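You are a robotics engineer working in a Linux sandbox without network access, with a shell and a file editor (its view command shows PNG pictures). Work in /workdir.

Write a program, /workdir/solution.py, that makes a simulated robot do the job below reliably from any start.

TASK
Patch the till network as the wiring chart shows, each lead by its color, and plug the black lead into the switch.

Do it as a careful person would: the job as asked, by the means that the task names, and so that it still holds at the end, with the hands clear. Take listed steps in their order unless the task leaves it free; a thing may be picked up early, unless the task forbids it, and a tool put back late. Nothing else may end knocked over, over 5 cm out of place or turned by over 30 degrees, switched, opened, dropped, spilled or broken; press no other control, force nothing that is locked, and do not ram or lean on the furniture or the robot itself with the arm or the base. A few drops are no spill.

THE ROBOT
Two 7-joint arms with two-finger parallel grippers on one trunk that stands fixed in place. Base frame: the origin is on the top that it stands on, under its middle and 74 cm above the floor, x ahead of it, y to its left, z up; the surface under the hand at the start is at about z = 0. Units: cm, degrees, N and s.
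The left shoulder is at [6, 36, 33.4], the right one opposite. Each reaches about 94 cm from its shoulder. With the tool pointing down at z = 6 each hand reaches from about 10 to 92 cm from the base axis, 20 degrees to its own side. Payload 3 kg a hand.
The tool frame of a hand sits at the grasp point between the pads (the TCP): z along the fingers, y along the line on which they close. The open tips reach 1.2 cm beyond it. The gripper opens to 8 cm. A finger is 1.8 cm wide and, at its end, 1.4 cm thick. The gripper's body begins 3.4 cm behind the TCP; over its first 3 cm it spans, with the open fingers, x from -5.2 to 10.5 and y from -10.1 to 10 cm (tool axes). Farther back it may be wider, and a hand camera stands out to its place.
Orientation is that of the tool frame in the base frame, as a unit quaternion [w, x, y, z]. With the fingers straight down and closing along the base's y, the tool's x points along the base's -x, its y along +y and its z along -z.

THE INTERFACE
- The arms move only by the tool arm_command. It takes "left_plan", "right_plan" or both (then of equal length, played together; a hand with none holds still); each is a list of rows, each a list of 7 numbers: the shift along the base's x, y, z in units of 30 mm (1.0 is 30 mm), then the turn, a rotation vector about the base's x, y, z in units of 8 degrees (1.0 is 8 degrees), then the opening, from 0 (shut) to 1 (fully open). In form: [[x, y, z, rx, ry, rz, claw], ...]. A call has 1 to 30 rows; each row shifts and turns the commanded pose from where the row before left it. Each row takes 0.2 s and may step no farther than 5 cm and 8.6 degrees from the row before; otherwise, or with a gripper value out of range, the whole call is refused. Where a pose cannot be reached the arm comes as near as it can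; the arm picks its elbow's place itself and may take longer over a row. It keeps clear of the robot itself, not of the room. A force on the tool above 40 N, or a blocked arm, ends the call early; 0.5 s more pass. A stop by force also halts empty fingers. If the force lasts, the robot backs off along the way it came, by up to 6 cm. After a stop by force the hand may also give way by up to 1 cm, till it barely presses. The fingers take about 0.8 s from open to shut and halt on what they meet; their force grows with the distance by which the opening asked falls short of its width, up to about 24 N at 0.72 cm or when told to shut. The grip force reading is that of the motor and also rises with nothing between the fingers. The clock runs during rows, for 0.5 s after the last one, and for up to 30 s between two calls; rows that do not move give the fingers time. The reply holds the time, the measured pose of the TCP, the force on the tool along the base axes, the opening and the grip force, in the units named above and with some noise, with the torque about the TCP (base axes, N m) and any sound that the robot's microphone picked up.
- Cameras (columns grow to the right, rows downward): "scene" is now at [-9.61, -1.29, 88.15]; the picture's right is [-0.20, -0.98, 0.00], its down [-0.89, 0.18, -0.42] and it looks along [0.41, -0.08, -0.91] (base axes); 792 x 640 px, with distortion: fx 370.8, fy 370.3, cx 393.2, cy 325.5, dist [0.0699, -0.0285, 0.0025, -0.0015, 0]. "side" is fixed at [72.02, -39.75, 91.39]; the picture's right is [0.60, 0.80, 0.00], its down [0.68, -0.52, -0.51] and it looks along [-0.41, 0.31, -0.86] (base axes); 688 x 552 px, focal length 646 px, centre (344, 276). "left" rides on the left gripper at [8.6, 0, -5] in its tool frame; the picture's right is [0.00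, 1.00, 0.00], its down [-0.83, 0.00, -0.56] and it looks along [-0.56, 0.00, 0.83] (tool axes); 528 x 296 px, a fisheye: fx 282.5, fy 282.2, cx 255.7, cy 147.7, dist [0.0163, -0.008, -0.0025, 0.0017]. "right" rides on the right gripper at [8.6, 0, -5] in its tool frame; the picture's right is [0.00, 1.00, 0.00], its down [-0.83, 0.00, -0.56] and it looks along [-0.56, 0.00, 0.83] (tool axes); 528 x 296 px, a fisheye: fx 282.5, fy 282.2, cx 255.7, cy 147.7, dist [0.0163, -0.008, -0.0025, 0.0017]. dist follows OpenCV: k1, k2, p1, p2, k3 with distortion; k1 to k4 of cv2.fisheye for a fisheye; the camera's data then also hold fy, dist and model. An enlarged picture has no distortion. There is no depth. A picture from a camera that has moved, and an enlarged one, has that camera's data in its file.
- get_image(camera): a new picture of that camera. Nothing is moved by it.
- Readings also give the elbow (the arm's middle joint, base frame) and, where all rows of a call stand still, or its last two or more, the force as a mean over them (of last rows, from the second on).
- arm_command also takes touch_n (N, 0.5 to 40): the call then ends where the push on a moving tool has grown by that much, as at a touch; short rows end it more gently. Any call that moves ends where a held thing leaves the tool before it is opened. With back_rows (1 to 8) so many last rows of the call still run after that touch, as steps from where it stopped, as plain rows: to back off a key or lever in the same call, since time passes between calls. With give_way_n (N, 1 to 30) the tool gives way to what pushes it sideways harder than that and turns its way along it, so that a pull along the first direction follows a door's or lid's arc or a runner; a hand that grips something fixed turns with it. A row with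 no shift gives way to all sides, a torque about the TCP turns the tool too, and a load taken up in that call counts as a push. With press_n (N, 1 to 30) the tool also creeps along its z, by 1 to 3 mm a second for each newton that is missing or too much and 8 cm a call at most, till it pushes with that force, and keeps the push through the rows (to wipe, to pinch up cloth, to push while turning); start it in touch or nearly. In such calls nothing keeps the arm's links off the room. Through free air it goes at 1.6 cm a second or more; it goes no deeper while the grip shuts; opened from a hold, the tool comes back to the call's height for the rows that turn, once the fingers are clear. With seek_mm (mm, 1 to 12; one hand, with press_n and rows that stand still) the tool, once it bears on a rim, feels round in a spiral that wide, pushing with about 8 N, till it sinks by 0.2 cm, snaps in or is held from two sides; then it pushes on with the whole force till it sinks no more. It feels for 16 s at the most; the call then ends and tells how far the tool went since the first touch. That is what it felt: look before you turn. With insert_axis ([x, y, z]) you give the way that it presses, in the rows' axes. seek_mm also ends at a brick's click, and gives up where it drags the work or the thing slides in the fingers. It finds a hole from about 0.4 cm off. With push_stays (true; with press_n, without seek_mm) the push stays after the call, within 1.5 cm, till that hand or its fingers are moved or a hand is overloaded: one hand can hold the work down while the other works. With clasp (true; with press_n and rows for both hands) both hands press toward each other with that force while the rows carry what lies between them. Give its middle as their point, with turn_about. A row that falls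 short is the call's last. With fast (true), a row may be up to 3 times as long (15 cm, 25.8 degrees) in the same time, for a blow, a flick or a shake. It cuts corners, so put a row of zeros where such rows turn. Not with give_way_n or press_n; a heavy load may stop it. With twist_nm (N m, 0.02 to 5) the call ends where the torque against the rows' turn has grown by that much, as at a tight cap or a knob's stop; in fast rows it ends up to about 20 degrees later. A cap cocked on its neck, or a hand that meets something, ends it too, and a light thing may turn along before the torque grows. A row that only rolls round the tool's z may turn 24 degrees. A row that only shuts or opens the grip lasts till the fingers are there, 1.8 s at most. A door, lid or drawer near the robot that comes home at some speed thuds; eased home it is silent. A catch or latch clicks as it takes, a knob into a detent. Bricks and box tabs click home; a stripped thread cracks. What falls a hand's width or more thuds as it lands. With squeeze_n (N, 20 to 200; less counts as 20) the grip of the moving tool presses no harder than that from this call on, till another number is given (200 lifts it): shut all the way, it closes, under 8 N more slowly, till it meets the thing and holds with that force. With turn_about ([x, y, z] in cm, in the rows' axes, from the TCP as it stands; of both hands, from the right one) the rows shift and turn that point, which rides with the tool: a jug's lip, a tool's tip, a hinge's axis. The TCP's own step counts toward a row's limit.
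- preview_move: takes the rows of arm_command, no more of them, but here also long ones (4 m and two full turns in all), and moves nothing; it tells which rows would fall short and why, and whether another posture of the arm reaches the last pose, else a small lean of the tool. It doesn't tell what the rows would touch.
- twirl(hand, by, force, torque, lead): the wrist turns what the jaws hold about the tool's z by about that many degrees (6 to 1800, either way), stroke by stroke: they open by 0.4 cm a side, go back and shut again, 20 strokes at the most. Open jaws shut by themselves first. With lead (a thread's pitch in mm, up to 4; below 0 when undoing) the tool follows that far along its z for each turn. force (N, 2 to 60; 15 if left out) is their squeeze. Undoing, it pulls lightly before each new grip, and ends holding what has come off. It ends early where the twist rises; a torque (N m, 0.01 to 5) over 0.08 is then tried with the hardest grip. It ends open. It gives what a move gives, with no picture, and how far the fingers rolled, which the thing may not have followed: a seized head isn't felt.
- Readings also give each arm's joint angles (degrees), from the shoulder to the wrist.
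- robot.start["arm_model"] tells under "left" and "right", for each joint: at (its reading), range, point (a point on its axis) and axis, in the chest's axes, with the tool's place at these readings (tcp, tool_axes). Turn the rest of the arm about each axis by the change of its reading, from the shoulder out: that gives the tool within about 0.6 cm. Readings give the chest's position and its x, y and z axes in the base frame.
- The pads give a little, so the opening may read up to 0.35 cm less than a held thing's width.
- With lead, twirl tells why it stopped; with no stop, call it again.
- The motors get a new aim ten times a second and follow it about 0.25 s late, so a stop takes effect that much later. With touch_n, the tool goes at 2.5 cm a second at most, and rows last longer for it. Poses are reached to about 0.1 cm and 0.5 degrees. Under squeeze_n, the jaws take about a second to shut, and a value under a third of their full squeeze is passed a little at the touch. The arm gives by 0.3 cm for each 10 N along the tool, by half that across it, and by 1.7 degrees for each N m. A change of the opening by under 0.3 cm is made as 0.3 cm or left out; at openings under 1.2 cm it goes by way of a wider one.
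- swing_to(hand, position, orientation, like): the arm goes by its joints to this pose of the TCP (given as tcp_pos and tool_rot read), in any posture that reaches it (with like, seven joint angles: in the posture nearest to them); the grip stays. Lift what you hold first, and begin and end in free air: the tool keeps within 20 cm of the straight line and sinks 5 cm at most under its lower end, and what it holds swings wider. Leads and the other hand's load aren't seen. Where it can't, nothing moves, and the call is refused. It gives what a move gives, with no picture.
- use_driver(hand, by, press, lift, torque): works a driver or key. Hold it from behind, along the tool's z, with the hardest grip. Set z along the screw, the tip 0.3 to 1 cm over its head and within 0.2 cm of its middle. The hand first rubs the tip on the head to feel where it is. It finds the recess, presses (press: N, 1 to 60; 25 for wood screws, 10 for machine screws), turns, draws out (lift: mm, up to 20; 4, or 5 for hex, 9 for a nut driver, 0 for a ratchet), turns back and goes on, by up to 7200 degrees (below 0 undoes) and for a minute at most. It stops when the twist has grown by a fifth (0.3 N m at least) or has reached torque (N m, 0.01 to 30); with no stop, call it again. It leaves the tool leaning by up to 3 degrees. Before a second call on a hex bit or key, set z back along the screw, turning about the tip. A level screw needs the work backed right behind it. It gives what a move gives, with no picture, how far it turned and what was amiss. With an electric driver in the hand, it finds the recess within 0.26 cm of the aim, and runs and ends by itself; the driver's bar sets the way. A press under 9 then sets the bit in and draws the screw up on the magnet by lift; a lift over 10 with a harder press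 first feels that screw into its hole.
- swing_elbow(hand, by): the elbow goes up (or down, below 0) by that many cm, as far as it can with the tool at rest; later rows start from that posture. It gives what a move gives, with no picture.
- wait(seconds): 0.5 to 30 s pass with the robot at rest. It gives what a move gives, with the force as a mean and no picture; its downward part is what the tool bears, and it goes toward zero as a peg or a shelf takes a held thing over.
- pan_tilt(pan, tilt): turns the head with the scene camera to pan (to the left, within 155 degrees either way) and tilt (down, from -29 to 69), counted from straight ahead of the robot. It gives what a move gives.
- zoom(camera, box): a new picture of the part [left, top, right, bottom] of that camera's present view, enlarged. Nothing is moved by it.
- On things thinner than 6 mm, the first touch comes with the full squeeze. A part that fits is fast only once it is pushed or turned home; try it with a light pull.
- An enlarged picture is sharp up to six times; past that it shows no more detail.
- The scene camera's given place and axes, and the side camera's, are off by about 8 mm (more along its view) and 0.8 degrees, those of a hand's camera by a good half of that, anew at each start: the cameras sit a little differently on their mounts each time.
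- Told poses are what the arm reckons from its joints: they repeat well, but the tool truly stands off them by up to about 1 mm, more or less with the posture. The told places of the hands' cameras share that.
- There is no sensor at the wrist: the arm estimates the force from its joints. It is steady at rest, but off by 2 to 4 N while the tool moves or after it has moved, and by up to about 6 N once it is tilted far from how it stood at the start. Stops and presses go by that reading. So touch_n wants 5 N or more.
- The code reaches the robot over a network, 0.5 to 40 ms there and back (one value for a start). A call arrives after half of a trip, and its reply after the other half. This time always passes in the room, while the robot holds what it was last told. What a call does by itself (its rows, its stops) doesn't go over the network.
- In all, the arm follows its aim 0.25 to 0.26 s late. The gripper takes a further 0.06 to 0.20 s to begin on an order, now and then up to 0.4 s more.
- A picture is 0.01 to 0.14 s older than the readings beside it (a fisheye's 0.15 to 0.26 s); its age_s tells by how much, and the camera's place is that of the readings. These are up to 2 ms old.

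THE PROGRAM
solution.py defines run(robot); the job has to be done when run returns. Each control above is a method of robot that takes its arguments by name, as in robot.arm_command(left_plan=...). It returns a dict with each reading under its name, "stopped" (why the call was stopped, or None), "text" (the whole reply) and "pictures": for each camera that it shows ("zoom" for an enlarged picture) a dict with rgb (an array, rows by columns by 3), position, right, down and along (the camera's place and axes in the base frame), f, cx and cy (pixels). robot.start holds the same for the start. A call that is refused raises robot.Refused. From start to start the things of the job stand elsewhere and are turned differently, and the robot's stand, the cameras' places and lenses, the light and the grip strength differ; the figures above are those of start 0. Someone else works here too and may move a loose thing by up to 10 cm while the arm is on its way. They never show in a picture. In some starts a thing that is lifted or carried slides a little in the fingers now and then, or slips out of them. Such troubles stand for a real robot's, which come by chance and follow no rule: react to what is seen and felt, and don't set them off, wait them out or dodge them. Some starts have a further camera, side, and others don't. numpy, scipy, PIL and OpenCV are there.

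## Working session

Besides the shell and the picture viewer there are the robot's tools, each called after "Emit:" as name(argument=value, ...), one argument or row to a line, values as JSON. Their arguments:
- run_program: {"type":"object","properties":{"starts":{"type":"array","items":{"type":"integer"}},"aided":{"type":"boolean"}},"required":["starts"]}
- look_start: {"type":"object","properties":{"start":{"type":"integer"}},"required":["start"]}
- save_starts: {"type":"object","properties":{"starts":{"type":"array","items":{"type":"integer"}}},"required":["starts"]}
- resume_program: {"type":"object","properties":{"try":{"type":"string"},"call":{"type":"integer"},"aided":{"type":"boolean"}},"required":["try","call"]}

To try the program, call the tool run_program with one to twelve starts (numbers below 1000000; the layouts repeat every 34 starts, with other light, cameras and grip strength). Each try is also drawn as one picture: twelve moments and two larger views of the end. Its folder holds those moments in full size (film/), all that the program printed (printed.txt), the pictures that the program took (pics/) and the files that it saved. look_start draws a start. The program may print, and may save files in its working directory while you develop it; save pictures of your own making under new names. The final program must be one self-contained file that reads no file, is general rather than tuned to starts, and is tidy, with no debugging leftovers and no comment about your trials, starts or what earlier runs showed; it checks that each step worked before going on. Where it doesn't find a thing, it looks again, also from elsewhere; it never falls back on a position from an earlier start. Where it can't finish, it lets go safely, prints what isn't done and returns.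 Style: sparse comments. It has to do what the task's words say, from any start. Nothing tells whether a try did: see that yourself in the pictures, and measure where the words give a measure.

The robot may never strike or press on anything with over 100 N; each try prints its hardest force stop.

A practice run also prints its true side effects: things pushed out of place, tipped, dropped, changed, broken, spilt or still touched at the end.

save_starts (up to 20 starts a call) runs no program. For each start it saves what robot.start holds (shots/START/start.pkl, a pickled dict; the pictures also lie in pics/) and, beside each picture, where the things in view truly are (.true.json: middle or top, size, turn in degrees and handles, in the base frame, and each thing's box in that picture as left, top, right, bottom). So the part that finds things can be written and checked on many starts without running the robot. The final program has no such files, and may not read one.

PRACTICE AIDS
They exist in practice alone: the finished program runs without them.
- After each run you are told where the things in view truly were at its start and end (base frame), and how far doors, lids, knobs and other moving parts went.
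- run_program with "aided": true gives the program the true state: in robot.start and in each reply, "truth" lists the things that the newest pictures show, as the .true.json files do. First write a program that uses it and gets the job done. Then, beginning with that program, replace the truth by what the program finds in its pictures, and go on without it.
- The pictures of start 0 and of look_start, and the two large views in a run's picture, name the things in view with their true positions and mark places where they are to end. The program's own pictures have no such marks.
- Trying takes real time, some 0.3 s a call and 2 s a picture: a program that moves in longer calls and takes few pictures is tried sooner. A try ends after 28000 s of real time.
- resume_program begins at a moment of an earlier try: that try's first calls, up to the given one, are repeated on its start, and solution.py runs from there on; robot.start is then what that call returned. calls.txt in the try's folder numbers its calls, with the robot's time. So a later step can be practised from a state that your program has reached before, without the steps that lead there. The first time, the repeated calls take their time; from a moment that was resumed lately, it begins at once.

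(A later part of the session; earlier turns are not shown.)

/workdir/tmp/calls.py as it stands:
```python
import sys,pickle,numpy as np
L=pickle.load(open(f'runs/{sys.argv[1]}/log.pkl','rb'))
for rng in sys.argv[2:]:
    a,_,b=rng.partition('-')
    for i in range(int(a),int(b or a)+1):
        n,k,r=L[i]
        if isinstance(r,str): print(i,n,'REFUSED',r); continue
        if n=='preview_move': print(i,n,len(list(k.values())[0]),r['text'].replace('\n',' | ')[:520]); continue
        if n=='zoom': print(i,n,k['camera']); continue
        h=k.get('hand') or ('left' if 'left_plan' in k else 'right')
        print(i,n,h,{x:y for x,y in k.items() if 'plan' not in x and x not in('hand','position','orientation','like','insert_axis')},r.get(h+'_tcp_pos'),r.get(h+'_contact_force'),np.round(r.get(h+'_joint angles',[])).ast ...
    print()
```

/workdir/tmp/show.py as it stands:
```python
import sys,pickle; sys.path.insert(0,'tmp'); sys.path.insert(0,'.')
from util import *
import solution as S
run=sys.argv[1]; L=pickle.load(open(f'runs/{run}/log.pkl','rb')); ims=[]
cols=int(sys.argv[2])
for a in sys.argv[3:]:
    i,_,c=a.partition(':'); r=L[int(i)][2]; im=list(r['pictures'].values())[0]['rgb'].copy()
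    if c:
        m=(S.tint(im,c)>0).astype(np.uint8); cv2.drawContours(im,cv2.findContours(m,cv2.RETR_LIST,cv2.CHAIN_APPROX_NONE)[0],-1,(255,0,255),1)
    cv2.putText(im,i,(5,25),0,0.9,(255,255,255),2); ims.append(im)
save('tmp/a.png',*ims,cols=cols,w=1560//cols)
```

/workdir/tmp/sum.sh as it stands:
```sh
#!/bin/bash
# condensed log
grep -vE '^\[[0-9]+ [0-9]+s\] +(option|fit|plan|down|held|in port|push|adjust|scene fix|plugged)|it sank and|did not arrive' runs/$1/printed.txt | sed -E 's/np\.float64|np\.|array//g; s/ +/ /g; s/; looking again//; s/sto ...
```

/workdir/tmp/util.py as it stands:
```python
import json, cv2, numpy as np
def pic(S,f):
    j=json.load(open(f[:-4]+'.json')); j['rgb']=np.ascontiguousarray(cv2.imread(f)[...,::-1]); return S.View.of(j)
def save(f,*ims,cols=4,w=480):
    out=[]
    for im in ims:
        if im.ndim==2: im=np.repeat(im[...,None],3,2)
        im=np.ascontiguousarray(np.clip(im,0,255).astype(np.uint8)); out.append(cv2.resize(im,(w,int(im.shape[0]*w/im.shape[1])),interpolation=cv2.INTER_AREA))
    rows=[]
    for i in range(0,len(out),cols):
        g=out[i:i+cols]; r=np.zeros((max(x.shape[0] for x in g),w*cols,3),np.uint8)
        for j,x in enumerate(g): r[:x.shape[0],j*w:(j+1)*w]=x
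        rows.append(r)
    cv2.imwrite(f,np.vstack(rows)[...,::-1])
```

```bash
cd /workdir && cp -r src tmp/src_v4 && tmp/sum.sh 017_start9 170 | head -90; ls runs/017_start9
```

```text
[45 59s] DO yellow 6 plug left [-11.73 -44.05 1.33 -98.79 0. 0. ] True
[57 74s] width 1.43
[66 91s] depth 1.265 pitch 0 True [ 1.76 -0.06 0.03 -0.52 -1.15 0.39]
[71 100s] DO yellow 0 drag right [-1.51 0.08 2.62 0. 5. 0. ] False
[87 126s] DO yellow 0 drag right [-1.2 0.35 2.62 0. 5. 0. ] False
 # 99  9 (right hand): the force on the tool passed its limit at 73 N 
[103 149s] DO yellow 0 drag right [-2.25 0.67 2.62 0. 5. 0. ] False
[119 176s] DO yellow 0 drag right [-6.27 0.21 2.62 25. 5. 0. ] False
the yellow lead cannot be taken that way
[130 195s] DO green 1 plug right [ -8.24 -11.42 2.06 104.52 0. -5. ] True
[142 211s] width 1.4
[151 227s] depth 1.481 pitch 0 True [ 1.98 0.03 0.07 0.23 -2.95 -0.18]
[156 236s] DO green 4 drag left [ -3.12 -43.44 2.62 0. 5. 0. ] False
[172 260s] DO green 4 plug left [ -7.93 -43.18 1.77 -78.45 0. 9. ] True
[184 276s] width 1.43
[193 296s] depth 1.363 pitch 0 True [ 1.86 -0.03 0.04 -0.38 -1.35 0.02]
[198 303s] DO red 7 plug left [-11.66 -34.52 1.33 -85.4 0. 0. ] True
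[210 317s] width 1.43
[219 336s] depth 1.271 pitch 0 True [ 1.77 0. 0.07 -0.54 -1.58 0.52]
[224 345s] DO red 2 cable right [-11.73 -9.34 1.26 81.45 0. 0. ] False
the red lead cannot be taken that way
[235 363s] DO red 2 cable right [-11.73 -9.34 1.26 261.45 0. 0. ] False
the red lead cannot be taken that way
[246 382s] DO red 2 cable right [-13.72 -24.15 1.26 84.45 0. 0. ] False
[258 397s] width 0.38
[259 399s] destinations [(([-11. , -8. , 70.95]), (9.6), True_, (0.45)), (([-13. , -8. , 70.95]), (9.7), True_, (0.59))]
[267 417s] DO yellow 0 cable right [-8.14 -0.82 1.26 35.11 0. 0. ] False
[279 432s] width 0.38
[280 434s] destinations [(([ -5. , -10. , 17.86]), (7.8), True_, (0.85)), (([ -5. , -14. , 2.86]), (8.1), True_, (1.0))]
[302 473s] DO yellow 0 cable right [-10.36 -7.48 1.26 9.33 0. 0. ] False
[314 486s] width 0.42
[315 488s] destinations [(([ -7. , -10. , 15.33]), (2.1), True_, (0.96)), (([ -9. , -10. , 15.33]), (2.4), True_, (0.96))]
 # 320 None ['heard: thud, thud']
[323 503s] DO yellow 0 plug right [-9.09 -5.75 1.85 13.18 0. 0. ] True
the yellow lead cannot be taken that way
[334 520s] DO yellow 0 plug left [ -8.93 -5.73 1.99 12.92 -10. 0. ] True
the yellow lead cannot be taken that way
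[345 538s] DO yellow 0 plug right [-9.09 -5.75 1.85 13.18 0. 0. ] True
the yellow lead cannot be taken that way
[356 556s] DO yellow 0 plug right [ -9.29 -5.81 1.99 192.92 -10. 0. ] False
the yellow lead cannot be taken that way
[367 574s] DO yellow 0 drag right [-8.87 -5.73 2.62 25. 5. 0. ] False
 # 379  4 (right hand): the force on the tool passed its limit at 40 N 
[383 598s] DO yellow 0 plug right [-9.26 -5.81 1.85 12.5 0. 0. ] True
the yellow lead cannot be taken that way
[394 616s] DO red 2 cable right [-21.15 -7.05 1.42 97.55 12. 0. ] False
the red lead cannot be taken that way
[405 634s] DO yellow 0 plug left [ -9.08 -5.77 1.99 12.5 -10. 0. ] True
the yellow lead cannot be taken that way
[416 654s] DO yellow 0 drag right [-9.03 -5.73 2.62 0. 5. 0. ] False
 # 427  7 (right hand): the force on the tool changed by as much as was asked []
the fingers did not get down to the yellow lead
[432 675s] DO yellow 0 plug right [ -9.31 -5.97 1.99 192.73 -10. 0. ] False
the yellow lead cannot be taken that way
[443 694s] DO red 2 cable right [-18.06 -23.44 1.26 88.35 0. 0. ] False
 # 454  7 (right hand): the force on the tool changed by as much as was asked []
 # 455  2 (right hand): the force on the tool changed by as much as was asked []
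the fingers did not get down to the red lead
[459 719s] DO yellow 0 plug right [-9.1 -5.92 1.85 12. 0. 0. ] True
the yellow lead cannot be taken that way
[470 737s] DO yellow 0 cable right [-17.88 -7.82 1.53 8.79 -25. 0. ] False
the yellow lead cannot be taken that way
[482 756s] DO yellow 0 plug left [ -8.92 -5.89 1.99 12. -10. 0. ] True
the yellow lead cannot be taken that way
[493 774s] DO red 2 cable right [-21.16 -7.05 1.42 97.53 12. 0. ] False
the red lead cannot be taken that way
[504 793s] DO yellow 0 plug right [-9.08 -5.92 1.85 11.79 0. 0. ] True
the yellow lead cannot be taken that way
[515 813s] DO yellow 0 plug right [ -9.28 -5.96 1.99 192. -10. 0. ] False
the yellow lead cannot be taken that way
[526 830s] DO red 2 cable left [-18.07 -24.44 1.26 -87.7 0. 0. ] False
[538 845s] width 0.4
[539 847s] destinations [(([-15. , -12. , 99.79]), (6.3), True_, (0.82)), (([-15. , -14. , 99.79]), (6.6), True_, (0.82))]
[547 864s] DO red 2 plug right [-17.43 -12.16 1.85 66.95 0. 0. ] True
[559 878s] width 1.38
[568 895s] depth 0.717 pitch 0 False [ 1.22 -0. 0.15 0.06 -1.3 0.89]
 # 569 None ['heard: snap']
[576 910s] DO yellow 0 cable right [-9.44 -7.8 1.26 11.5 0. 0. ] False
[588 923s] width 0.0
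the fingers did not close on the yellow cable alone
[593 932s] DO yellow 0 cable left [ -8.3 -7.52 1.42 10. -12. 0. ] False
 # 604  7 (left hand): the force on the tool changed by as much as was asked []
 # 605  2 (left hand): the force on the tool passed its limit at 40 N 
[606 946s] width 0.0
the fingers did not close on the yellow cable alone
[611 956s] DO yellow 0 drag right [-3.37 -6.72 2.62 0. 5. 0. ] False
 # 622  4 (right hand): the force on the tool changed by as much as was asked []
 # 623  3 (right hand): the force on the tool changed by as much as was asked []
the fingers did not get down to the yellow lead
[627 977s] DO yellow 0 drag left [-2.75 -6.62 2.62 0. 5. 0. ] False
calls.txt
film
film.png
log.pkl
pics
printed.txt
solution.py
```

```bash
cd /workdir && python3 tmp/calls.py 017_start9 66-130 | grep -v preview | cut -c1-200; python3 tmp/show.py 017_start9 3 71 75 78 87 103 119
```

```text
66 arm_command left {'press_n': 27, 'seek_mm': 3} [32.87, -5.69, 4.04] [-1.6, -1.3, -1.0] [85, 28, -24, 134, 33, 23, 33] stopped in row 8 (left hand): it sank and bears again, or is held from two side
67 arm_command left {} [32.87, -5.69, 4.04] [-1.0, -1.3, -1.2] [85, 28, -24, 134, 33, 23, 33] None
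68 arm_command left {} [32.9, -5.62, 32.99] [0.3, -2.1, 0.9] [99, -11, -40, 129, -9, 60, 64] None
69 swing_to left {} [50.4, 30.13, 35.47] [0.2, -3.5, -1.0] [7, -18, 0, 135, 0, 63, 28] None
70 swing_to left {} [35.72, 62.77, 38.02] [0.5, -3.2, 0.0] [-41, -28, -1, 139, 0, 69, 0] None
71 zoom scene
72 swing_to right {} [58.77, -24.06, 35.55] [-0.8, -0.1, -0.5] [8, -2, 5, 117, 0, 65, 34] None
73 swing_to right {} [31.99, 27.14, 33.03] [-0.9, 0.4, -0.1] [66, 24, 2, 85, -1, 70, 68] None
75 arm_command right {} [32.01, 27.12, 14.63] [-1.9, 0.1, 1.0] [68, 35, 0, 97, -7, 46, 73] None
76 zoom right
78 arm_command right {} [32.22, 27.27, 8.74] [-1.7, -0.9, -0.2] [68, 41, 0, 96, -7, 41, 74] None
79 zoom right
81 arm_command right {} [32.43, 27.23, 5.77] [-1.3, -0.6, 1.3] [68, 44, 0, 96, -7, 38, 74] None
82 arm_command right {'touch_n': 12} [32.63, 27.3, 2.72] [-2.4, 0.7, 0.5] [68, 48, 0, 94, -7, 36, 74] None
83 arm_command right {'press_n': 7} [27.73, 27.26, 2.15] [0.1, -0.3, -0.7] [72, 46, 0, 98, -8, 34, 78] None
84 arm_command right {} [31.78, 27.24, 33.04] [-1.2, -1.4, -1.5] [64, 24, 5, 85, -2, 71, 69] None
85 swing_to right {} [58.82, -23.99, 35.5] [-1.3, 0.3, -0.9] [18, -2, -5, 117, 0, 64, 34] None
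86 swing_to right {} [35.71, -62.78, 38.02] [-0.4, -0.1, -0.1] [-41, -28, -1, 140, -1, 68, 0] None
87 zoom scene
88 swing_to right {} [59.02, -23.98, 35.45] [-0.7, -0.5, -1.8] [10, -2, 2, 117, 0, 65, 34] None
89 swing_to right {} [32.19, 27.51, 32.98] [-2.2, -0.3, -0.4] [66, 25, 1, 84, -1, 71, 68] None
91 arm_command right {} [32.19, 27.4, 14.57] [-1.7, -1.5, -0.4] [68, 35, 0, 97, -6, 46, 73] None
92 zoom right
94 arm_command right {} [32.67, 27.53, 8.71] [-2.0, -0.5, -0.1] [68, 42, 0, 95, -7, 41, 73] None
95 zoom right
97 arm_command right {} [32.92, 27.54, 5.79] [-1.7, 0.9, 0.2] [68, 45, 0, 94, -7, 39, 73] None
98 arm_command right {'touch_n': 12} [33.03, 27.54, 2.69] [-2.4, -0.6, 0.9] [68, 49, 0, 93, -7, 37, 73] None
99 arm_command right {'press_n': 7} [30.89, 27.73, 2.67] [-0.3, -0.5, -0.3] [70, 48, -1, 95, -8, 36, 76] stopped in row 9 (right hand): the force on the tool passed its limit at 73 N (the readings are
100 arm_command right {} [32.81, 27.65, 33.01] [-1.0, -0.2, -0.7] [64, 26, 4, 83, -2, 71, 68] None
101 swing_to right {} [59.3, -24.18, 35.51] [-0.5, -0.8, -0.6] [17, -1, -4, 117, 0, 64, 34] None
102 swing_to right {} [35.72, -62.82, 38.03] [-0.6, 0.2, -1.5] [-41, -28, -1, 140, -1, 68, 0] None
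103 zoom scene
104 swing_to right {} [58.05, -24.1, 35.48] [-0.7, 0.1, -1.1] [10, -3, 3, 119, 0, 64, 34] None
105 swing_to right {} [31.26, 25.66, 33.01] [-2.0, -1.4, -0.7] [66, 21, 2, 90, 0, 69, 68] None
107 arm_command right {} [31.22, 27.72, 14.6] [-1.6, 0.0, 0.4] [60, 36, 11, 96, -14, 48, 78] None
108 zoom right
110 arm_command right {} [31.59, 27.86, 8.68] [-0.9, -1.0, -0.6] [61, 42, 9, 95, -16, 43, 79] None
111 zoom right
113 arm_command right {} [31.86, 27.91, 5.78] [-2.1, 0.5, 0.4] [60, 46, 10, 94, -18, 41, 80] None
114 arm_command right {'touch_n': 12} [32.02, 27.82, 2.71] [-0.9, 0.4, 1.6] [60, 49, 9, 92, -18, 38, 81] None
115 arm_command right {'press_n': 7} [27.4, 27.86, 2.68] [3.1, 0.4, 7.0] [64, 47, 9, 97, -19, 36, 85] None
116 arm_command right {} [31.13, 25.77, 32.62] [-0.8, -0.2, -1.2] [54, 22, 17, 90, -7, 69, 72] None
117 swing_to right {} [58.1, -24.21, 35.55] [-1.0, 0.4, -1.6] [19, -3, -6, 119, 0, 64, 34] None
118 swing_to right {} [35.7, -62.77, 38.03] [-1.6, -0.2, 0.3] [-41, -28, -1, 140, -1, 68, 1] None
119 zoom scene
120 swing_to right {} [57.71, -24.42, 35.55] [-1.0, -0.2, -0.5] [9, -4, 4, 120, 0, 64, 21] None
121 swing_to right {} [31.26, 24.83, 33.05] [-0.9, -0.5, -0.8] [67, 20, 0, 92, 0, 68, 43] None
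123 arm_command right {} [27.28, 26.79, 14.61] [-1.4, -0.2, -0.5] [59, 32, 14, 104, -16, 43, 57] None
124 zoom right
125 arm_command right {} [27.75, 26.97, 8.68] [-1.5, 0.1, -1.2] [60, 39, 12, 102, -18, 38, 59] None
126 zoom right
127 arm_command right {} [31.74, 27.07, 32.97] [-1.4, -0.1, 0.6] [53, 25, 18, 86, -8, 70, 48] None
128 swing_to right {} [58.76, -24.11, 35.49] [-1.9, 0.8, -1.6] [17, -2, -4, 118, 0, 64, 21] None
129 swing_to right {} [35.75, -62.78, 37.98] [-1.0, -0.4, -1.3] [-41, -28, -1, 139, -1, 69, 0] None
130 zoom scene
Traceback (most recent call last):
  File "/workdir/tmp/show.py", line 7, in <module>
    i,_,c=a.partition(':'); r=L[int(i)][2]; im=list(r['pictures'].values())[0]['rgb'].copy()
                                               ~~~~~~~~~~~~~~~~~~~~~~~~~~~~^^^
IndexError: list index out of range
```

```bash
cd /workdir && python3 tmp/show.py 017_start9 3 71 76 79 92 95 108 111 124 126
```

```text
(no output)
```

View /workdir/tmp/a.png

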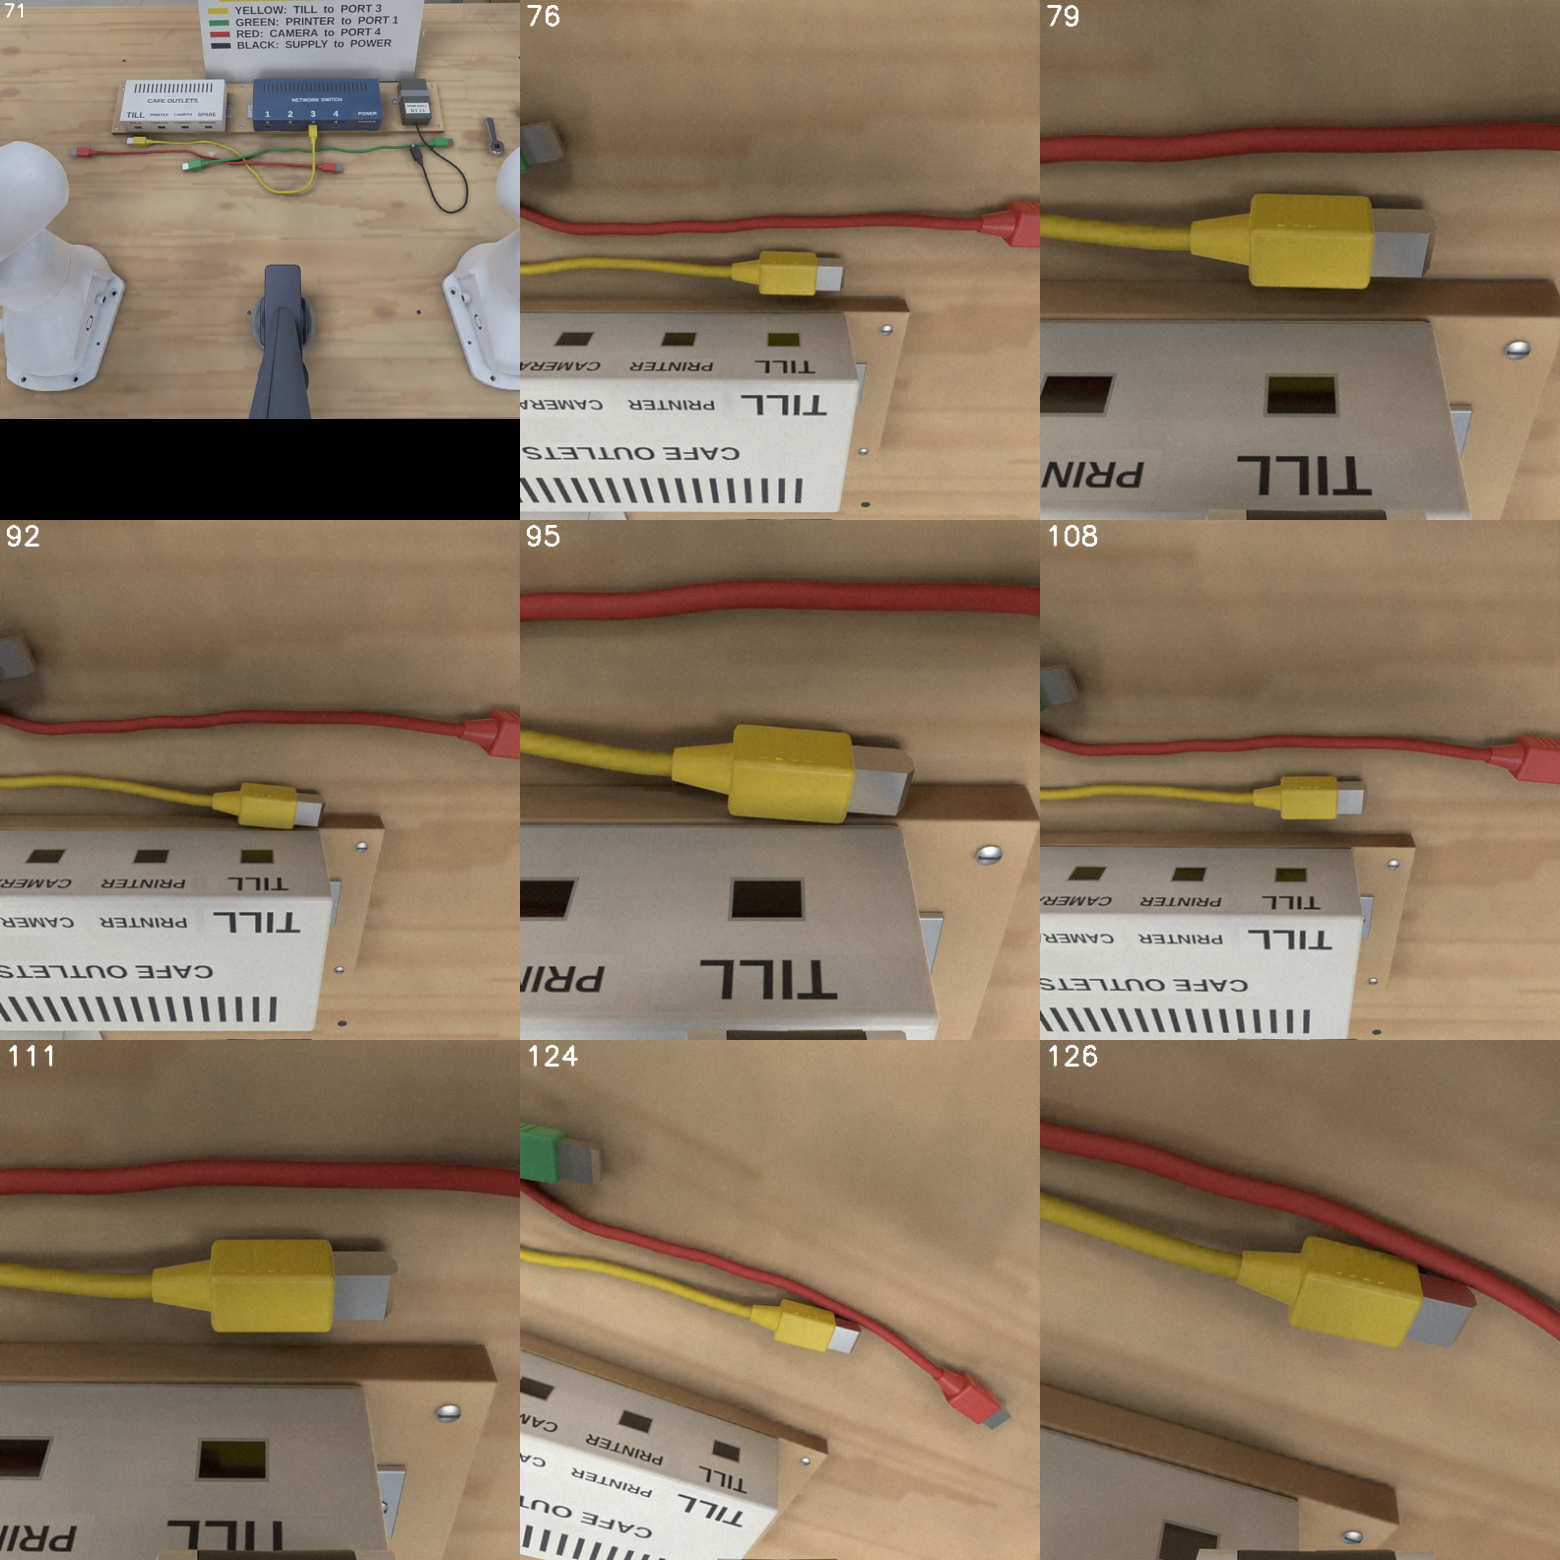

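```bash
cd /workdir && tmp/sum.sh 017_start7 150 | head -70
```

```text
[45 57s] DO red 2 plug right [-8.07 5.61 1.33 96.54 0. 0. ] True
[57 73s] width 1.44
[66 92s] depth 1.291 pitch 0 True [ 1.79 0.05 0.07 -0.09 -1.12 0.05]
[71 104s] DO red 7 cable right [ -9.64 -38.71 1.26 -44.75 0. 0. ] False
the red cable is no longer there
[78 116s] DO yellow 0 plug right [-14.39 -8.45 1.58 82.73 0. 5. ] True
[90 133s] width 1.44
[99 154s] depth 1.273 pitch 0 True [ 1.77 0.03 -0.05 0.59 -0.38 -0.74]
[104 164s] DO yellow 6 cable right [-6.03 -6.06 1.26 18.45 0. 0. ] False
the yellow cable is no longer there
[113 179s] DO red 7 drag right [ -1.98 -46.43 2.62 0. 5. 0. ] False
[127 198s] DO yellow 6 plug left [ -1.66 -5.62 1.57 -179.52 -20. 0. ] False
the yellow plug is no longer there
[139 217s] DO yellow 6 cable right [-10.34 -9.97 1.26 59.37 0. 0. ] False
the yellow cable is no longer there
[148 233s] DO yellow 6 cable left [ -6.21 -6.13 1.42 -163.8 -12. 0. ] False
the yellow cable is no longer there
[157 249s] DO yellow 6 cable left [ -10.3 -9.95 1.26 -121.04 0. 0. ] False
the yellow cable is no longer there
[166 264s] DO red 7 plug right [ -7.14 -46.56 1.71 -47.31 0. 9. ] True
 # 176  6 (right hand): the force on the tool changed by as much as was asked []
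 # 177  3 (right hand): the force on the tool changed by as much as was asked []
the fingers did not get down to the red lead
[180 281s] DO yellow 6 cable right [-7.82 -6.92 1.26 32.72 0. 0. ] False
the yellow cable is no longer there
[189 297s] DO yellow 6 plug right [ -1.6 -5.58 1.57 181. -20. 0. ] False
the yellow plug is no longer there
[201 321s] DO yellow 6 drag right [-1.8 -5.59 2.62 0. 5. 0. ] False
the yellow lead cannot be taken that way
[213 340s] DO red 7 cable right [-10.12 -43.03 1.26 -51.48 0. 0. ] False
the red cable is no longer there
[220 350s] DO yellow 6 cable left [ -12.42 -13.3 1.26 -298.25 0. 0. ] False
the yellow cable is no longer there
[229 368s] DO green 1 plug right [-19.01 1.77 1.47 90. -10. 0. ] True
the green plug is no longer there
[246 390s] DO yellow 6 cable right [-5.98 -6.06 1.26 16.96 0. 0. ] False
the yellow cable is no longer there
[255 406s] DO red 7 plug right [ -7.12 -46.56 1.71 -47.73 0. 9. ] True
[266 420s] width 1.44
[275 447s] depth 0.029 pitch 0 False [ 0.53 -0.02 -0.22 -0.12 -0.71 0.3 ]
[281 470s] depth 0.019 pitch 0 False [ 0.52 0.02 -0.3 -0.53 -0.72 1.1 ]
[287 493s] depth -0.023 pitch 0 False [ 0.48 -0.09 -0.33 -0.09 -0.17 -0.47]
the red plug does not go into PORT 4
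 # 290  6 (right hand): the force on the tool changed by as much as was asked []
[294 506s] DO red 7 plug right [ -9.53 -43.1 1.33 -37.61 0. 0. ] True
[305 519s] width 1.44
[314 547s] depth 0.08 pitch 0 False [ 0.58 0.07 -0.43 -0.3 -0.31 0.85]
[320 571s] depth 0.003 pitch 0 False [ 0.5 0.05 -0.35 -0.24 -0.4 -0.35]
[326 594s] depth -0.005 pitch 0 False [ 0.5 0.07 -0.25 -0.17 -0.23 0.61]
the red plug does not go into PORT 4
[333 606s] DO yellow 6 cable right [-10.98 -9.07 1.26 47.5 0. 0. ] False
the yellow cable is no longer there
[342 622s] DO yellow 6 cable right [ -5.24 -5.89 1.42 186.25 -12. 0. ] False
the yellow cable is no longer there
[351 642s] DO red 7 plug right [-10.71 -41.92 1.33 -38.8 0. 0. ] True
[362 655s] width 1.44
[371 683s] depth 0.073 pitch 0 False [ 0.57 0.03 -0.23 -0.42 0.09 0.89]
[377 706s] depth 0.021 pitch 0 False [ 0.52 -0.08 -0.26 -0.43 -0.09 -0.35]
[383 730s] depth 0.005 pitch 0 False [ 0.5 0.01 -0.3 -0.41 -0.7 1.4 ]
the red plug does not go into PORT 4
[390 741s] DO red 7 plug right [ -9.62 -43.06 1.33 143.68 0. 0. ] False
the red plug is no longer there
[400 761s] DO red 7 cable right [-14.04 -39.56 1.26 -42.59 0. 0. ] False
the red cable is no longer there
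[407 772s] DO red 7 plug right [ -9.65 -43.05 1.33 -36.36 0. 0. ] True
[418 785s] width 1.44
[427 812s] depth 0.036 pitch 0 False [ 0.54 0. -0.26 -0.37 -0.17 1.24]
[433 836s] depth 0.009 pitch 0 False [ 0.51 0.04 -0.27 -0.27 -0.38 1.5 ]
[439 859s] depth -0.013 pitch 0 False [ 0.49 0.1 -0.29 -0.13 -0.1 1.53]
the red plug does not go into PORT 4
```

```bash
cd /workdir && cat > tmp/drags.py <<'E'
import sys,pickle,glob,numpy as np,re
for d in sorted(glob.glob('runs/01[5-9]_*')):
    try: t=open(d+'/printed.txt').read().split('\n')
    except: continue
    ks=[(i,l) for i,l in enumerate(t) if ' DO ' in l]
    for n,(i,l) in enumerate(ks):
        if ' drag ' in l:
            j=ks[n+1][0] if n+1<len(ks) else len(t)
            seg=t[i:j]; col=l.split(' DO ')[1].split()[:2]
            fit=[s for s in seg if ' fit ' in s]
            nxt=[s for s in seg if f'option' in s and f' {col[0]} {col[1]} ' in s]
            f=re.findall(r'\[([^\]]*)\]',fit[-1])[2] if fit else ''
            print(d[5:],l.split(']')[0],col,re.sub(' +',' ',f),'->',re.sub(' +',' ',re.findall(r'\[([^\]]*)\]',nxt[0])[1]) if nxt else '',[s[-22:-3] for s in seg if 'limit at' in s],[s[:30] for s in seg if 'looking again' in s])
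E
python3 tmp/drags.py | grep -v _start9 | cut -c1-200; grep -h "limit at" runs/017*/printed.txt | cut -c1-100 | wc -l;  grep "limit at" runs/017*/printed.txt | sed 's/printed.txt//' | cut -c1-120
```

```text
016_start0 [70 104s ['green', '4']  -1.34 -40.63 0.73 -55.61 0.3 -0.49 ->  -3.83 -41.8 -63.65 ['are from after the '] []
016_start1 [245 335s ['black', '8']  -3.98 -67.81 0.65 -168.51 -6.26 -12.91 ->  -4.07 -67.87 -170.  [] ['the black plug is no longer th']
016_start11 [44 54s ['red', '2'] -2.22 1.52 0.76 91.32 -0.1 -1.57 -> -3.17 1.53 92.32 [] []
016_start11 [88 122s ['red', '7']  -1.16 -46.82 0.7 -59.58 0.29 0.59 ->  -6.28 -47.12 -64.64 [] []
016_start27 [135 190s ['yellow', '6']  -2.56 -33.95 0.74 -85.86 -0.25 2.6  ->  -3.45 -33.87 -88.  [] []
016_start27 [227 334s ['yellow', '6']  -3.52 -34.03 0.72 -87.3 -0.45 2.35 ->  -6.37 -33.63 -97.8  [] []
017_start10 [98 149s ['green', '1'] -9.26 -9.16 0.75 69.88 -0.17 2.37 -> -8.95 -8.66 70.  [] ['the fingers did not get down t']
017_start10 [113 169s ['green', '1'] -9.23 -9.18 0.75 68.69 -2.29 4.39 -> -8.84 -9.99 63.33 [] []
017_start17 [71 100s ['red', '7']  -0.72 -46.27 0.72 -89.68 -0.53 3.42 ->  -0.85 -46.64 -87.11 [] []
017_start17 [87 128s ['red', '7']  -1.06 -46.59 0.74 -88.43 -0.26 3.75 ->  -1.6 -46.78 -88.33 [] []
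017_start17 [101 148s ['red', '7']  -1.77 -46.78 0.75 -89.22 -0.47 2.2  ->  -3.78 -47.31 -93.75 [] []
017_start17 [169 259s ['yellow', '0'] -1.19 -0.14 0.76 53.79 0.67 -0.82 -> -6.06 0.18 60.  [] []
017_start18 [68 103s ['yellow', '6']  -0.96 -37.52 0.75 -65.63 0.13 1.55 ->  -6.25 -37.74 -72.  ['are from after the '] []
017_start2 [71 101s ['red', '7']  -1.1 -46.99 0.71 -59.58 0.07 0.73 ->  -1.39 -47.05 -59.25 [' are from after the'] []
017_start2 [111 166s ['red', '7']  -1.73 -46.86 0.73 -61.93 0.25 0.92 ->  -4.88 -47.25 -66.6  [] []
017_start27 [105 181s ['yellow', '6']  -4.02 -39.33 0.76 -66.36 -2.47 1.39 ->  -3.9 -39.08 -65.54 ['are from after the '] []
017_start27 [121 202s ['yellow', '6']  -4.02 -39.17 0.74 -66.25 -2.36 1.18 ->  -8.56 -39.09 -74.84 [] []
017_start27 [148 249s ['yellow', '6']  -8.67 -39.21 0.74 -74.83 -2.41 1.98 ->  [] []
017_start29 [298 562s ['red', '2'] -10.18 -3.46 0.75 97.58 0.63 -3.66 -> -9.68 -3.07 93.28 [] ['the fingers did not get down t']
017_start29 [351 648s ['red', '2'] -8.01 0.63 0.7 83.16 0.17 -2.79 -> -8.07 1.01 85.  [] []
017_start29 [411 746s ['red', '2'] -9.79 -4.5 0.71 59.28 -0.71 1.56 -> -10.85 -5.51 51.  [] []
017_start29 [478 856s ['red', '2'] -10.34 -5. 0.74 49.61 0.2 -2.59 -> -10.98 -5.58 50.  [] ['the fingers did not get down t']
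017_start3 [68 99s ['yellow', '6']  -2.09 -38.92 0.77 -90.72 -0.36 3.18 ->  -3.27 -39.27 -91.45 [] []
017_start3 [145 222s ['red', '2'] -4.99 1.18 0.82 62.35 -0.28 2.86 -> -5.32 0.46 63.  [] ['the fingers did not get down t']
017_start3 [243 394s ['red', '2'] -5.12 1. 0.73 63.55 0.17 0.34 -> -4.76 -0.33 55.  [] ['the fingers did not get down t']
017_start7 [113 179s ['red', '7']  -1.2 -42.42 0.72 -43.34 0.57 -0.04 ->  -5.99 -47.61 -46.5  [] []
017_start7 [201 321s ['yellow', '6']  1.59 -0.01 0.73 6.32 -4.03 0.19 ->  0.22 -5.54 1.  [] ['the yellow lead cannot be take']
017_start7 [820 1711s ['red', '7'] -10.5 -40.42 0.72 -40.98 0.18 -0.5  -> -14.45 -46.56 -53.75 [] []
017_start8 [68 100s ['red', '7']  -1.31 -43.57 0.7 -47.11 0.1 -0.11 ->  -5.89 -43.85 -54.26 [] []
12
runs/017_start18/:   # 79 stopped in row 7 (left hand): the force on the tool passed its limit at 40 N (the readings are
runs/017_start2/:   # 82 stopped in row 5 (right hand): the force on the tool passed its limit at 40 N (the readings are
runs/017_start24/:   # 232 stopped in row 11 (right hand): the force on the tool passed its limit at 40 N (the readings 
runs/017_start27/:   # 100 stopped in row 8 (right hand): the force on the tool passed its limit at 52 N (the readings a
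runs/017_start27/:   # 117 stopped in row 2 (left hand): the force on the tool passed its limit at 40 N (the readings ar
runs/017_start4/:   # 135 stopped (right hand): the force on the tool passed its limit at 49 N (the readings are from af
runs/017_start9/:   # 99 stopped in row 9 (right hand): the force on the tool passed its limit at 73 N (the readings are
runs/017_start9/:   # 379 stopped in row 4 (right hand): the force on the tool passed its limit at 40 N (the readings ar
runs/017_start9/:   # 605 stopped in row 2 (left hand): the force on the tool passed its limit at 40 N (the readings are
runs/017_start9/:   # 903 stopped in row 8 (left hand): the force on the tool passed its limit at 42 N (the readings are
runs/017_start9/:   # 936 stopped in row 5 (right hand): the force on the tool passed its limit at 74 N (the readings ar
runs/017_start9/:   # 1019 stopped in row 8 (left hand): the force on the tool passed its limit at 194 N (the readings a
```

```bash
cd /workdir && head -30 runs/017_start7/printed.txt | cut -c1-260; python3 tmp/calls.py 017_start7 1-45 | grep -E "zoom|pan"; grep -h "adjust\|scene fix" runs/017*/printed.txt | cut -c1-230
```

```text
[26 26s] adjust 12 12 0.001 [25.79  1.77  0.   44.65  0.    0.  ] [ 0.   -0.02  0.  ] [ 0.12  0.03  0.49 -0.34  0.22  0.    0.    0.   -0.    0.   -0.   -0.  ] 0.018
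[41 50s] adjust 24 24 0.001 [25.99  1.56  0.   44.91  0.    0.  ] [0.01 0.25 0.01] [ 0.06  0.14  0.57 -0.53  0.1   0.   -0.14 -0.16  0.86 -0.02 -0.34  0.53] 0.04
[45 57s]    option 13.4 yellow 0 [-14.23  -6.87  82.73] plug right [-14.38  -8.46   1.58  82.73   0.     5.  ] 3.0 True
[45 57s]    option 17.8 yellow 6 [-19.74 -55.5  -93.67] plug right [-19.64 -53.9    1.33 -93.67   0.     0.  ] 3.0 True
[45 57s]    option 25.2 green 1 [-19.01   3.28  90.  ] plug right [-19.01   1.77   1.47  90.   -10.     0.  ] 3.0 True
[45 57s]    option 30.7 green 4 [-16.88 -45.7  -80.63] plug right [-17.14 -44.12   1.85 -80.63   0.     0.  ] 3.0 True
[45 57s]    option 1.6 red 2 [-8.25  7.2  96.54] plug right [-8.07  5.61  1.33 96.54  0.    0.  ] 3.0 True
[45 57s]    option 11.5 red 7 [ -2.75 -41.24 -82.92] drag right [ -3.01 -40.     2.62   0.     5.     0.  ] 0.0 False
[45 57s] DO red 2 plug right [-8.07  5.61  1.33 96.54  0.    0.  ] True
[50 67s]    fit [-8.39 12.89  0.7  95.    0.    0.  ] [-8.38 12.2   0.82 96.77 -2.39  1.35] 0.745 err [ 0.02 -0.14  0.12  0.68 -2.39]
[51 67s]    plan plug [-8.17 10.48  1.7  96.77 14.    0.  ] 3.0 1.591
[53 70s]    fit [-8.51 13.27  0.7  95.74  0.    0.  ] [-8.4  12.27  0.7  96.25 -0.81  0.22] 1.0 err [-0.01 -0.07  0.01  0.16 -0.81]
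[54 70s]    plan plug [-8.21 10.54  1.54 96.25 14.    0.  ] 3.0 1.591
[56 72s]    down [-0.03 -0.03  0.03  0.14 -0.15 -0.25] [-0.07  1.77  2.3 ]
[57 73s]    width 1.44
[59 75s]    held [  1.52  -0.    -1.26  -0.97 -14.52  -0.33] 0.969 1.44 [-8.36 11.75  5.6  95.39 -0.67 -0.34] err [ 0.03 -0.03  0.01 -0.71 -0.67]
[63 85s]    held [  1.52   0.07  -1.25  -0.17 -13.38   0.73] 0.927 1.44 [-4.69 -8.78  3.42  0.88  1.24  0.82] err [-0.04  0.03  0.02 -1.22  0.24]
   # 66 stopped in row 8 (right hand): it sank and bears again, or is held from two sides ['heard: snap']
[66 92s]    push {'press_n': 27, 'seek_mm': 3} ['the right tool went since the first touch: [0.61, 0.64, 0.03]'] [-1.78 -8.81  4.34  0.25 12.25 -0.75] [-2.76  0.91  0.7 ]
[66 92s]    depth 1.291 pitch 0 True [ 1.79  0.05  0.07 -0.09 -1.12  0.05] [-2.76  0.91  0.7 ] err [-0.04  0.07  0.04 -0.18  0.88]
[67 93s] plugged {2} home {2}
[71 104s]    option 13.4 yellow 0 [-14.24  -6.86  82.73] plug right [-14.39  -8.45   1.58  82.73   0.     5.  ] 3.0 True
[71 104s]    option 17.8 yellow 6 [-19.74 -55.5  -93.67] plug right [-19.64 -53.9    1.33 -93.67   0.     0.  ] 3.0 True
[71 104s]    option 25.1 green 1 [-18.9    3.28  88.18] plug right [-18.95   1.78   1.47  88.18 -10.     0.  ] 3.0 True
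[71 104s]    option 30.7 green 4 [-16.88 -45.7  -80.63] plug right [-17.14 -44.12   1.85 -80.63   0.     0.  ] 3.0 True
[71 104s]    option 10.7 red 7 [ -0.95 -47.32 -44.  ] cable right [ -9.64 -38.71   1.26 -44.75   0.     0.  ] 2.0 False
[71 104s] DO red 7 cable right [ -9.64 -38.71   1.26 -44.75   0.     0.  ] False
the red cable is no longer there; looking again
[75 110s] plugged {2} home {2}
[78 116s]    option 13.4 yellow 0 [-14.24  -6.86  82.73] plug right [-14.39  -8.45   1.58  82.73   0.     5.  ] 3.0 True
6 pan_tilt right {'pan': 0, 'tilt': 62} [35.72, -62.77, 37.98] [0.2, 1.7, -1.0] [-41, -28, -1, 140, 0, 68, 0] None
8 zoom scene
9 zoom scene
14 zoom left
20 zoom left
22 zoom left
24 zoom left
26 zoom left
35 zoom right
37 zoom right
39 zoom right
41 zoom right
44 zoom scene
45 zoom scene
[25 28s] adjust 16 16 0.001 [39.47 26.92  0.01  0.09  0.    0.  ] [ 0.    0.02 -0.  ] [ 0.04  0.02  0.99  0.03 -0.27 -0.13 -0.   -0.    0.    0.    0.    0.  ] 0.015
[39 48s] adjust 32 32 0.002 [39.44 27.02  0.01  0.02  0.    0.  ] [0.   0.02 0.  ] [ 0.17 -0.02  0.95  0.09 -0.16 -0.13  0.13  0.01 -0.35  0.26 -0.34  0.03] 0.057
[43 58s] scene fix 8 [-1.37  0.24  1.89  0.42 -0.13  0.27] 0.711
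[25 28s] adjust 17 17 0.001 [39.39 17.15  0.    0.05  0.    0.  ] [0.   0.02 0.  ] [ 0.    0.   -0.   -0.    0.   -0.    0.06  0.41  0.82  0.15 -0.5   0.02] 0.008
[40 50s] adjust 33 33 0.002 [39.52 17.1   0.01 -0.04  0.    0.  ] [-0.01  0.02  0.01] [ 0.04  0.19 -0.19  0.42 -0.19 -0.29  0.03  0.48  0.86  0.22 -0.48  0.01] 0.058
[44 60s] scene fix 8 [-1.12  0.69  1.47  0.42 -0.09 -0.23] 0.402
[25 28s] adjust 16 16 0.002 [39.28 37.23 -0.    0.08  0.    0.  ] [0.   0.03 0.  ] [ 0.19  0.33 -0.66 -0.52 -0.01  0.54 -0.   -0.    0.   -0.    0.    0.  ] 0.011
[39 50s] adjust 32 32 0.003 [39.41 37.21 -0.01 -0.07  0.    0.  ] [ 0.01  0.02 -0.  ] [ 0.19  0.37 -0.61 -0.41  0.04  0.53 -0.47  0.74 -0.61  0.09 -0.21  0.03] 0.064
[43 59s] scene fix 8 [ 0.6   0.08 -0.95  0.02 -0.03 -0.61] 0.217
[25 28s] adjust 17 17 0.002 [39.41 17.14 -0.   -0.04  0.    0.  ] [-0.01 -0.01  0.01] [-0.    0.    0.    0.    0.    0.    0.21 -0.1  -0.35  0.91 -0.21 -0.13] 0.043
[40 50s] adjust 33 33 0.002 [39.37 17.09 -0.    0.    0.    0.  ] [-0.01  0.01  0.01] [ 0.16 -0.3   0.28  0.07 -0.43 -0.04  0.16 -0.12 -0.36  0.88 -0.27 -0.13] 0.04
[44 60s] scene fix 8 [-0.83  0.66  1.07  0.23 -0.05  0.1 ] 0.399
[25 27s] adjust 16 16 0.001 [39.39 26.96 -0.   -0.04  0.    0.  ] [ 0.   -0.03 -0.  ] [ 0.16  0.41 -0.43 -0.11  0.22  0.15  0.    0.    0.    0.    0.    0.  ] 0.017
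[39 49s] adjust 32 32 0.002 [39.49 27.13 -0.01 -0.06  0.    0.  ] [ 0.01 -0.04 -0.01] [ 0.36  0.47 -0.37 -0.09  0.34  0.15  0.31 -0.13 -0.66 -0.36 -0.01  0.24] 0.068
[43 58s] scene fix 8 [-0.88  0.11  1.25  0.3  -0.06  0.38] 0.348
[26 27s] adjust 16 16 0.001 [34.82 37.13 -0.01 -0.33  0.    0.  ] [ 0.  0. -0.] [ 0.03  0.11 -1.11  0.04 -0.04 -0.17  0.   -0.   -0.    0.    0.    0.  ] 0.016
[41 49s] adjust 32 32 0.001 [34.59 37.08 -0.01 -0.04  0.    0.  ] [-0.01  0.04 -0.01] [-0.05  0.06 -1.15 -0.18 -0.22 -0.17  0.27  0.26  0.52  0.53  0.24 -0.25] 0.06
[45 57s] scene fix 8 [-0.41  0.01  0.36  0.64 -0.01  0.09] 0.414
[26 28s] adjust 16 16 0.001 [39.54 22.2   0.01 -0.01  0.    0.  ] [-0.  0. -0.] [ 0.   -0.    0.    0.    0.    0.   -0.1   0.05  1.28 -0.14  0.38  0.28] 0.02
[41 51s] adjust 32 32 0.001 [39.51 22.24  0.02 -0.01  0.    0.  ] [ 0.   -0.   -0.01] [ 0.07 -0.41  1.03 -0.43 -0.32  0.43 -0.07  0.04  1.26 -0.14  0.4   0.28] 0.026
[45 59s] scene fix 7 [-0.18  0.03 -0.15  1.39 -0.01 -0.39] 0.22
[25 27s] adjust 16 16 0.001 [39.28 27.14 -0.01  0.11  0.    0.  ] [-0.    0.02 -0.  ] [-0.06  0.67 -1.08  0.18  0.16 -0.02  0.    0.    0.    0.   -0.   -0.  ] 0.026
[39 48s] adjust 33 33 0.002 [39.45 27.16 -0.02  0.05  0.    0.  ] [-0.    0.01 -0.  ] [-0.03  0.77 -0.98  0.22  0.2  -0.02  0.28 -0.15  0.05 -0.38  0.19  0.  ] 0.073
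[43 58s] scene fix 8 [-0.16 -0.02 -0.12  0.77  0.    0.29] 0.341
[25 28s] adjust 16 16 0.002 [34.52 31.92  0.01 -0.17  0.    0.  ] [ 0.01 -0.    0.  ] [ 0.09 -0.43  0.67 -0.16  0.16  0.24  0.    0.    0.   -0.    0.    0.  ] 0.013
[39 50s] adjust 32 32 0.002 [34.49 32.01  0.01 -0.14  0.    0.  ] [ 0.01 -0.01 -0.  ] [ 0.19 -0.44  0.66 -0.18  0.21  0.24  0.18  0.34 -0.52 -0.06  0.18  0.1 ] 0.04
[43 59s] scene fix 8 [ 0.41  0.04 -0.69 -0.06 -0.01 -0.34] 0.402
[26 26s] adjust 12 12 0.001 [25.79  1.77  0.   44.65  0.    0.  ] [ 0.   -0.02  0.  ] [ 0.12  0.03  0.49 -0.34  0.22  0.    0.    0.   -0.    0.   -0.   -0.  ] 0.018
[41 50s] adjust 24 24 0.001 [25.99  1.56  0.   44.91  0.    0.  ] [0.01 0.25 0.01] [ 0.06  0.14  0.57 -0.53  0.1   0.   -0.14 -0.16  0.86 -0.02 -0.34  0.53] 0.04
[26 28s] adjust 14 14 0.001 [39.36 57.17 -0.01  0.16  0.    0.  ] [ 0.  0. -0.] [-0.   -0.   -0.    0.    0.   -0.    0.01  0.75 -0.74  0.02 -0.14  0.18] 0.021
[40 48s] adjust 30 30 0.002 [39.33 57.13 -0.01  0.08  0.    0.  ] [-0.    0.04 -0.  ] [ 0.45  0.11  0.27 -0.29 -0.39  0.53  0.01  0.69 -0.79  0.07 -0.1   0.18] 0.032
[43 55s] scene fix 8 [ 0.49  0.17 -0.57 -0.48 -0.01 -0.29] 0.675
[25 27s] adjust 16 16 0.002 [34.52 27.09  0.    0.12  0.    0.  ] [0.   0.01 0.  ] [ 0.16 -0.3   0.03 -0.39 -0.2   0.13  0.   -0.    0.   -0.    0.    0.  ] 0.019
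[40 50s] adjust 32 32 0.002 [34.49 27.09  0.01  0.05  0.    0.  ] [ 0.    0.01 -0.  ] [ 0.18 -0.35 -0.01 -0.33 -0.16  0.13 -0.2   0.03  0.75 -0.36  0.04  0.23] 0.035
[44 59s] scene fix 8 [ 0.17 -0.06 -0.44  0.78 -0.    0.08] 0.301
```

```bash
cd /workdir && python3 tmp/show.py 017_start7 3 8:blue 14:blue 20 35 41 44
```

```text
(no output)
```

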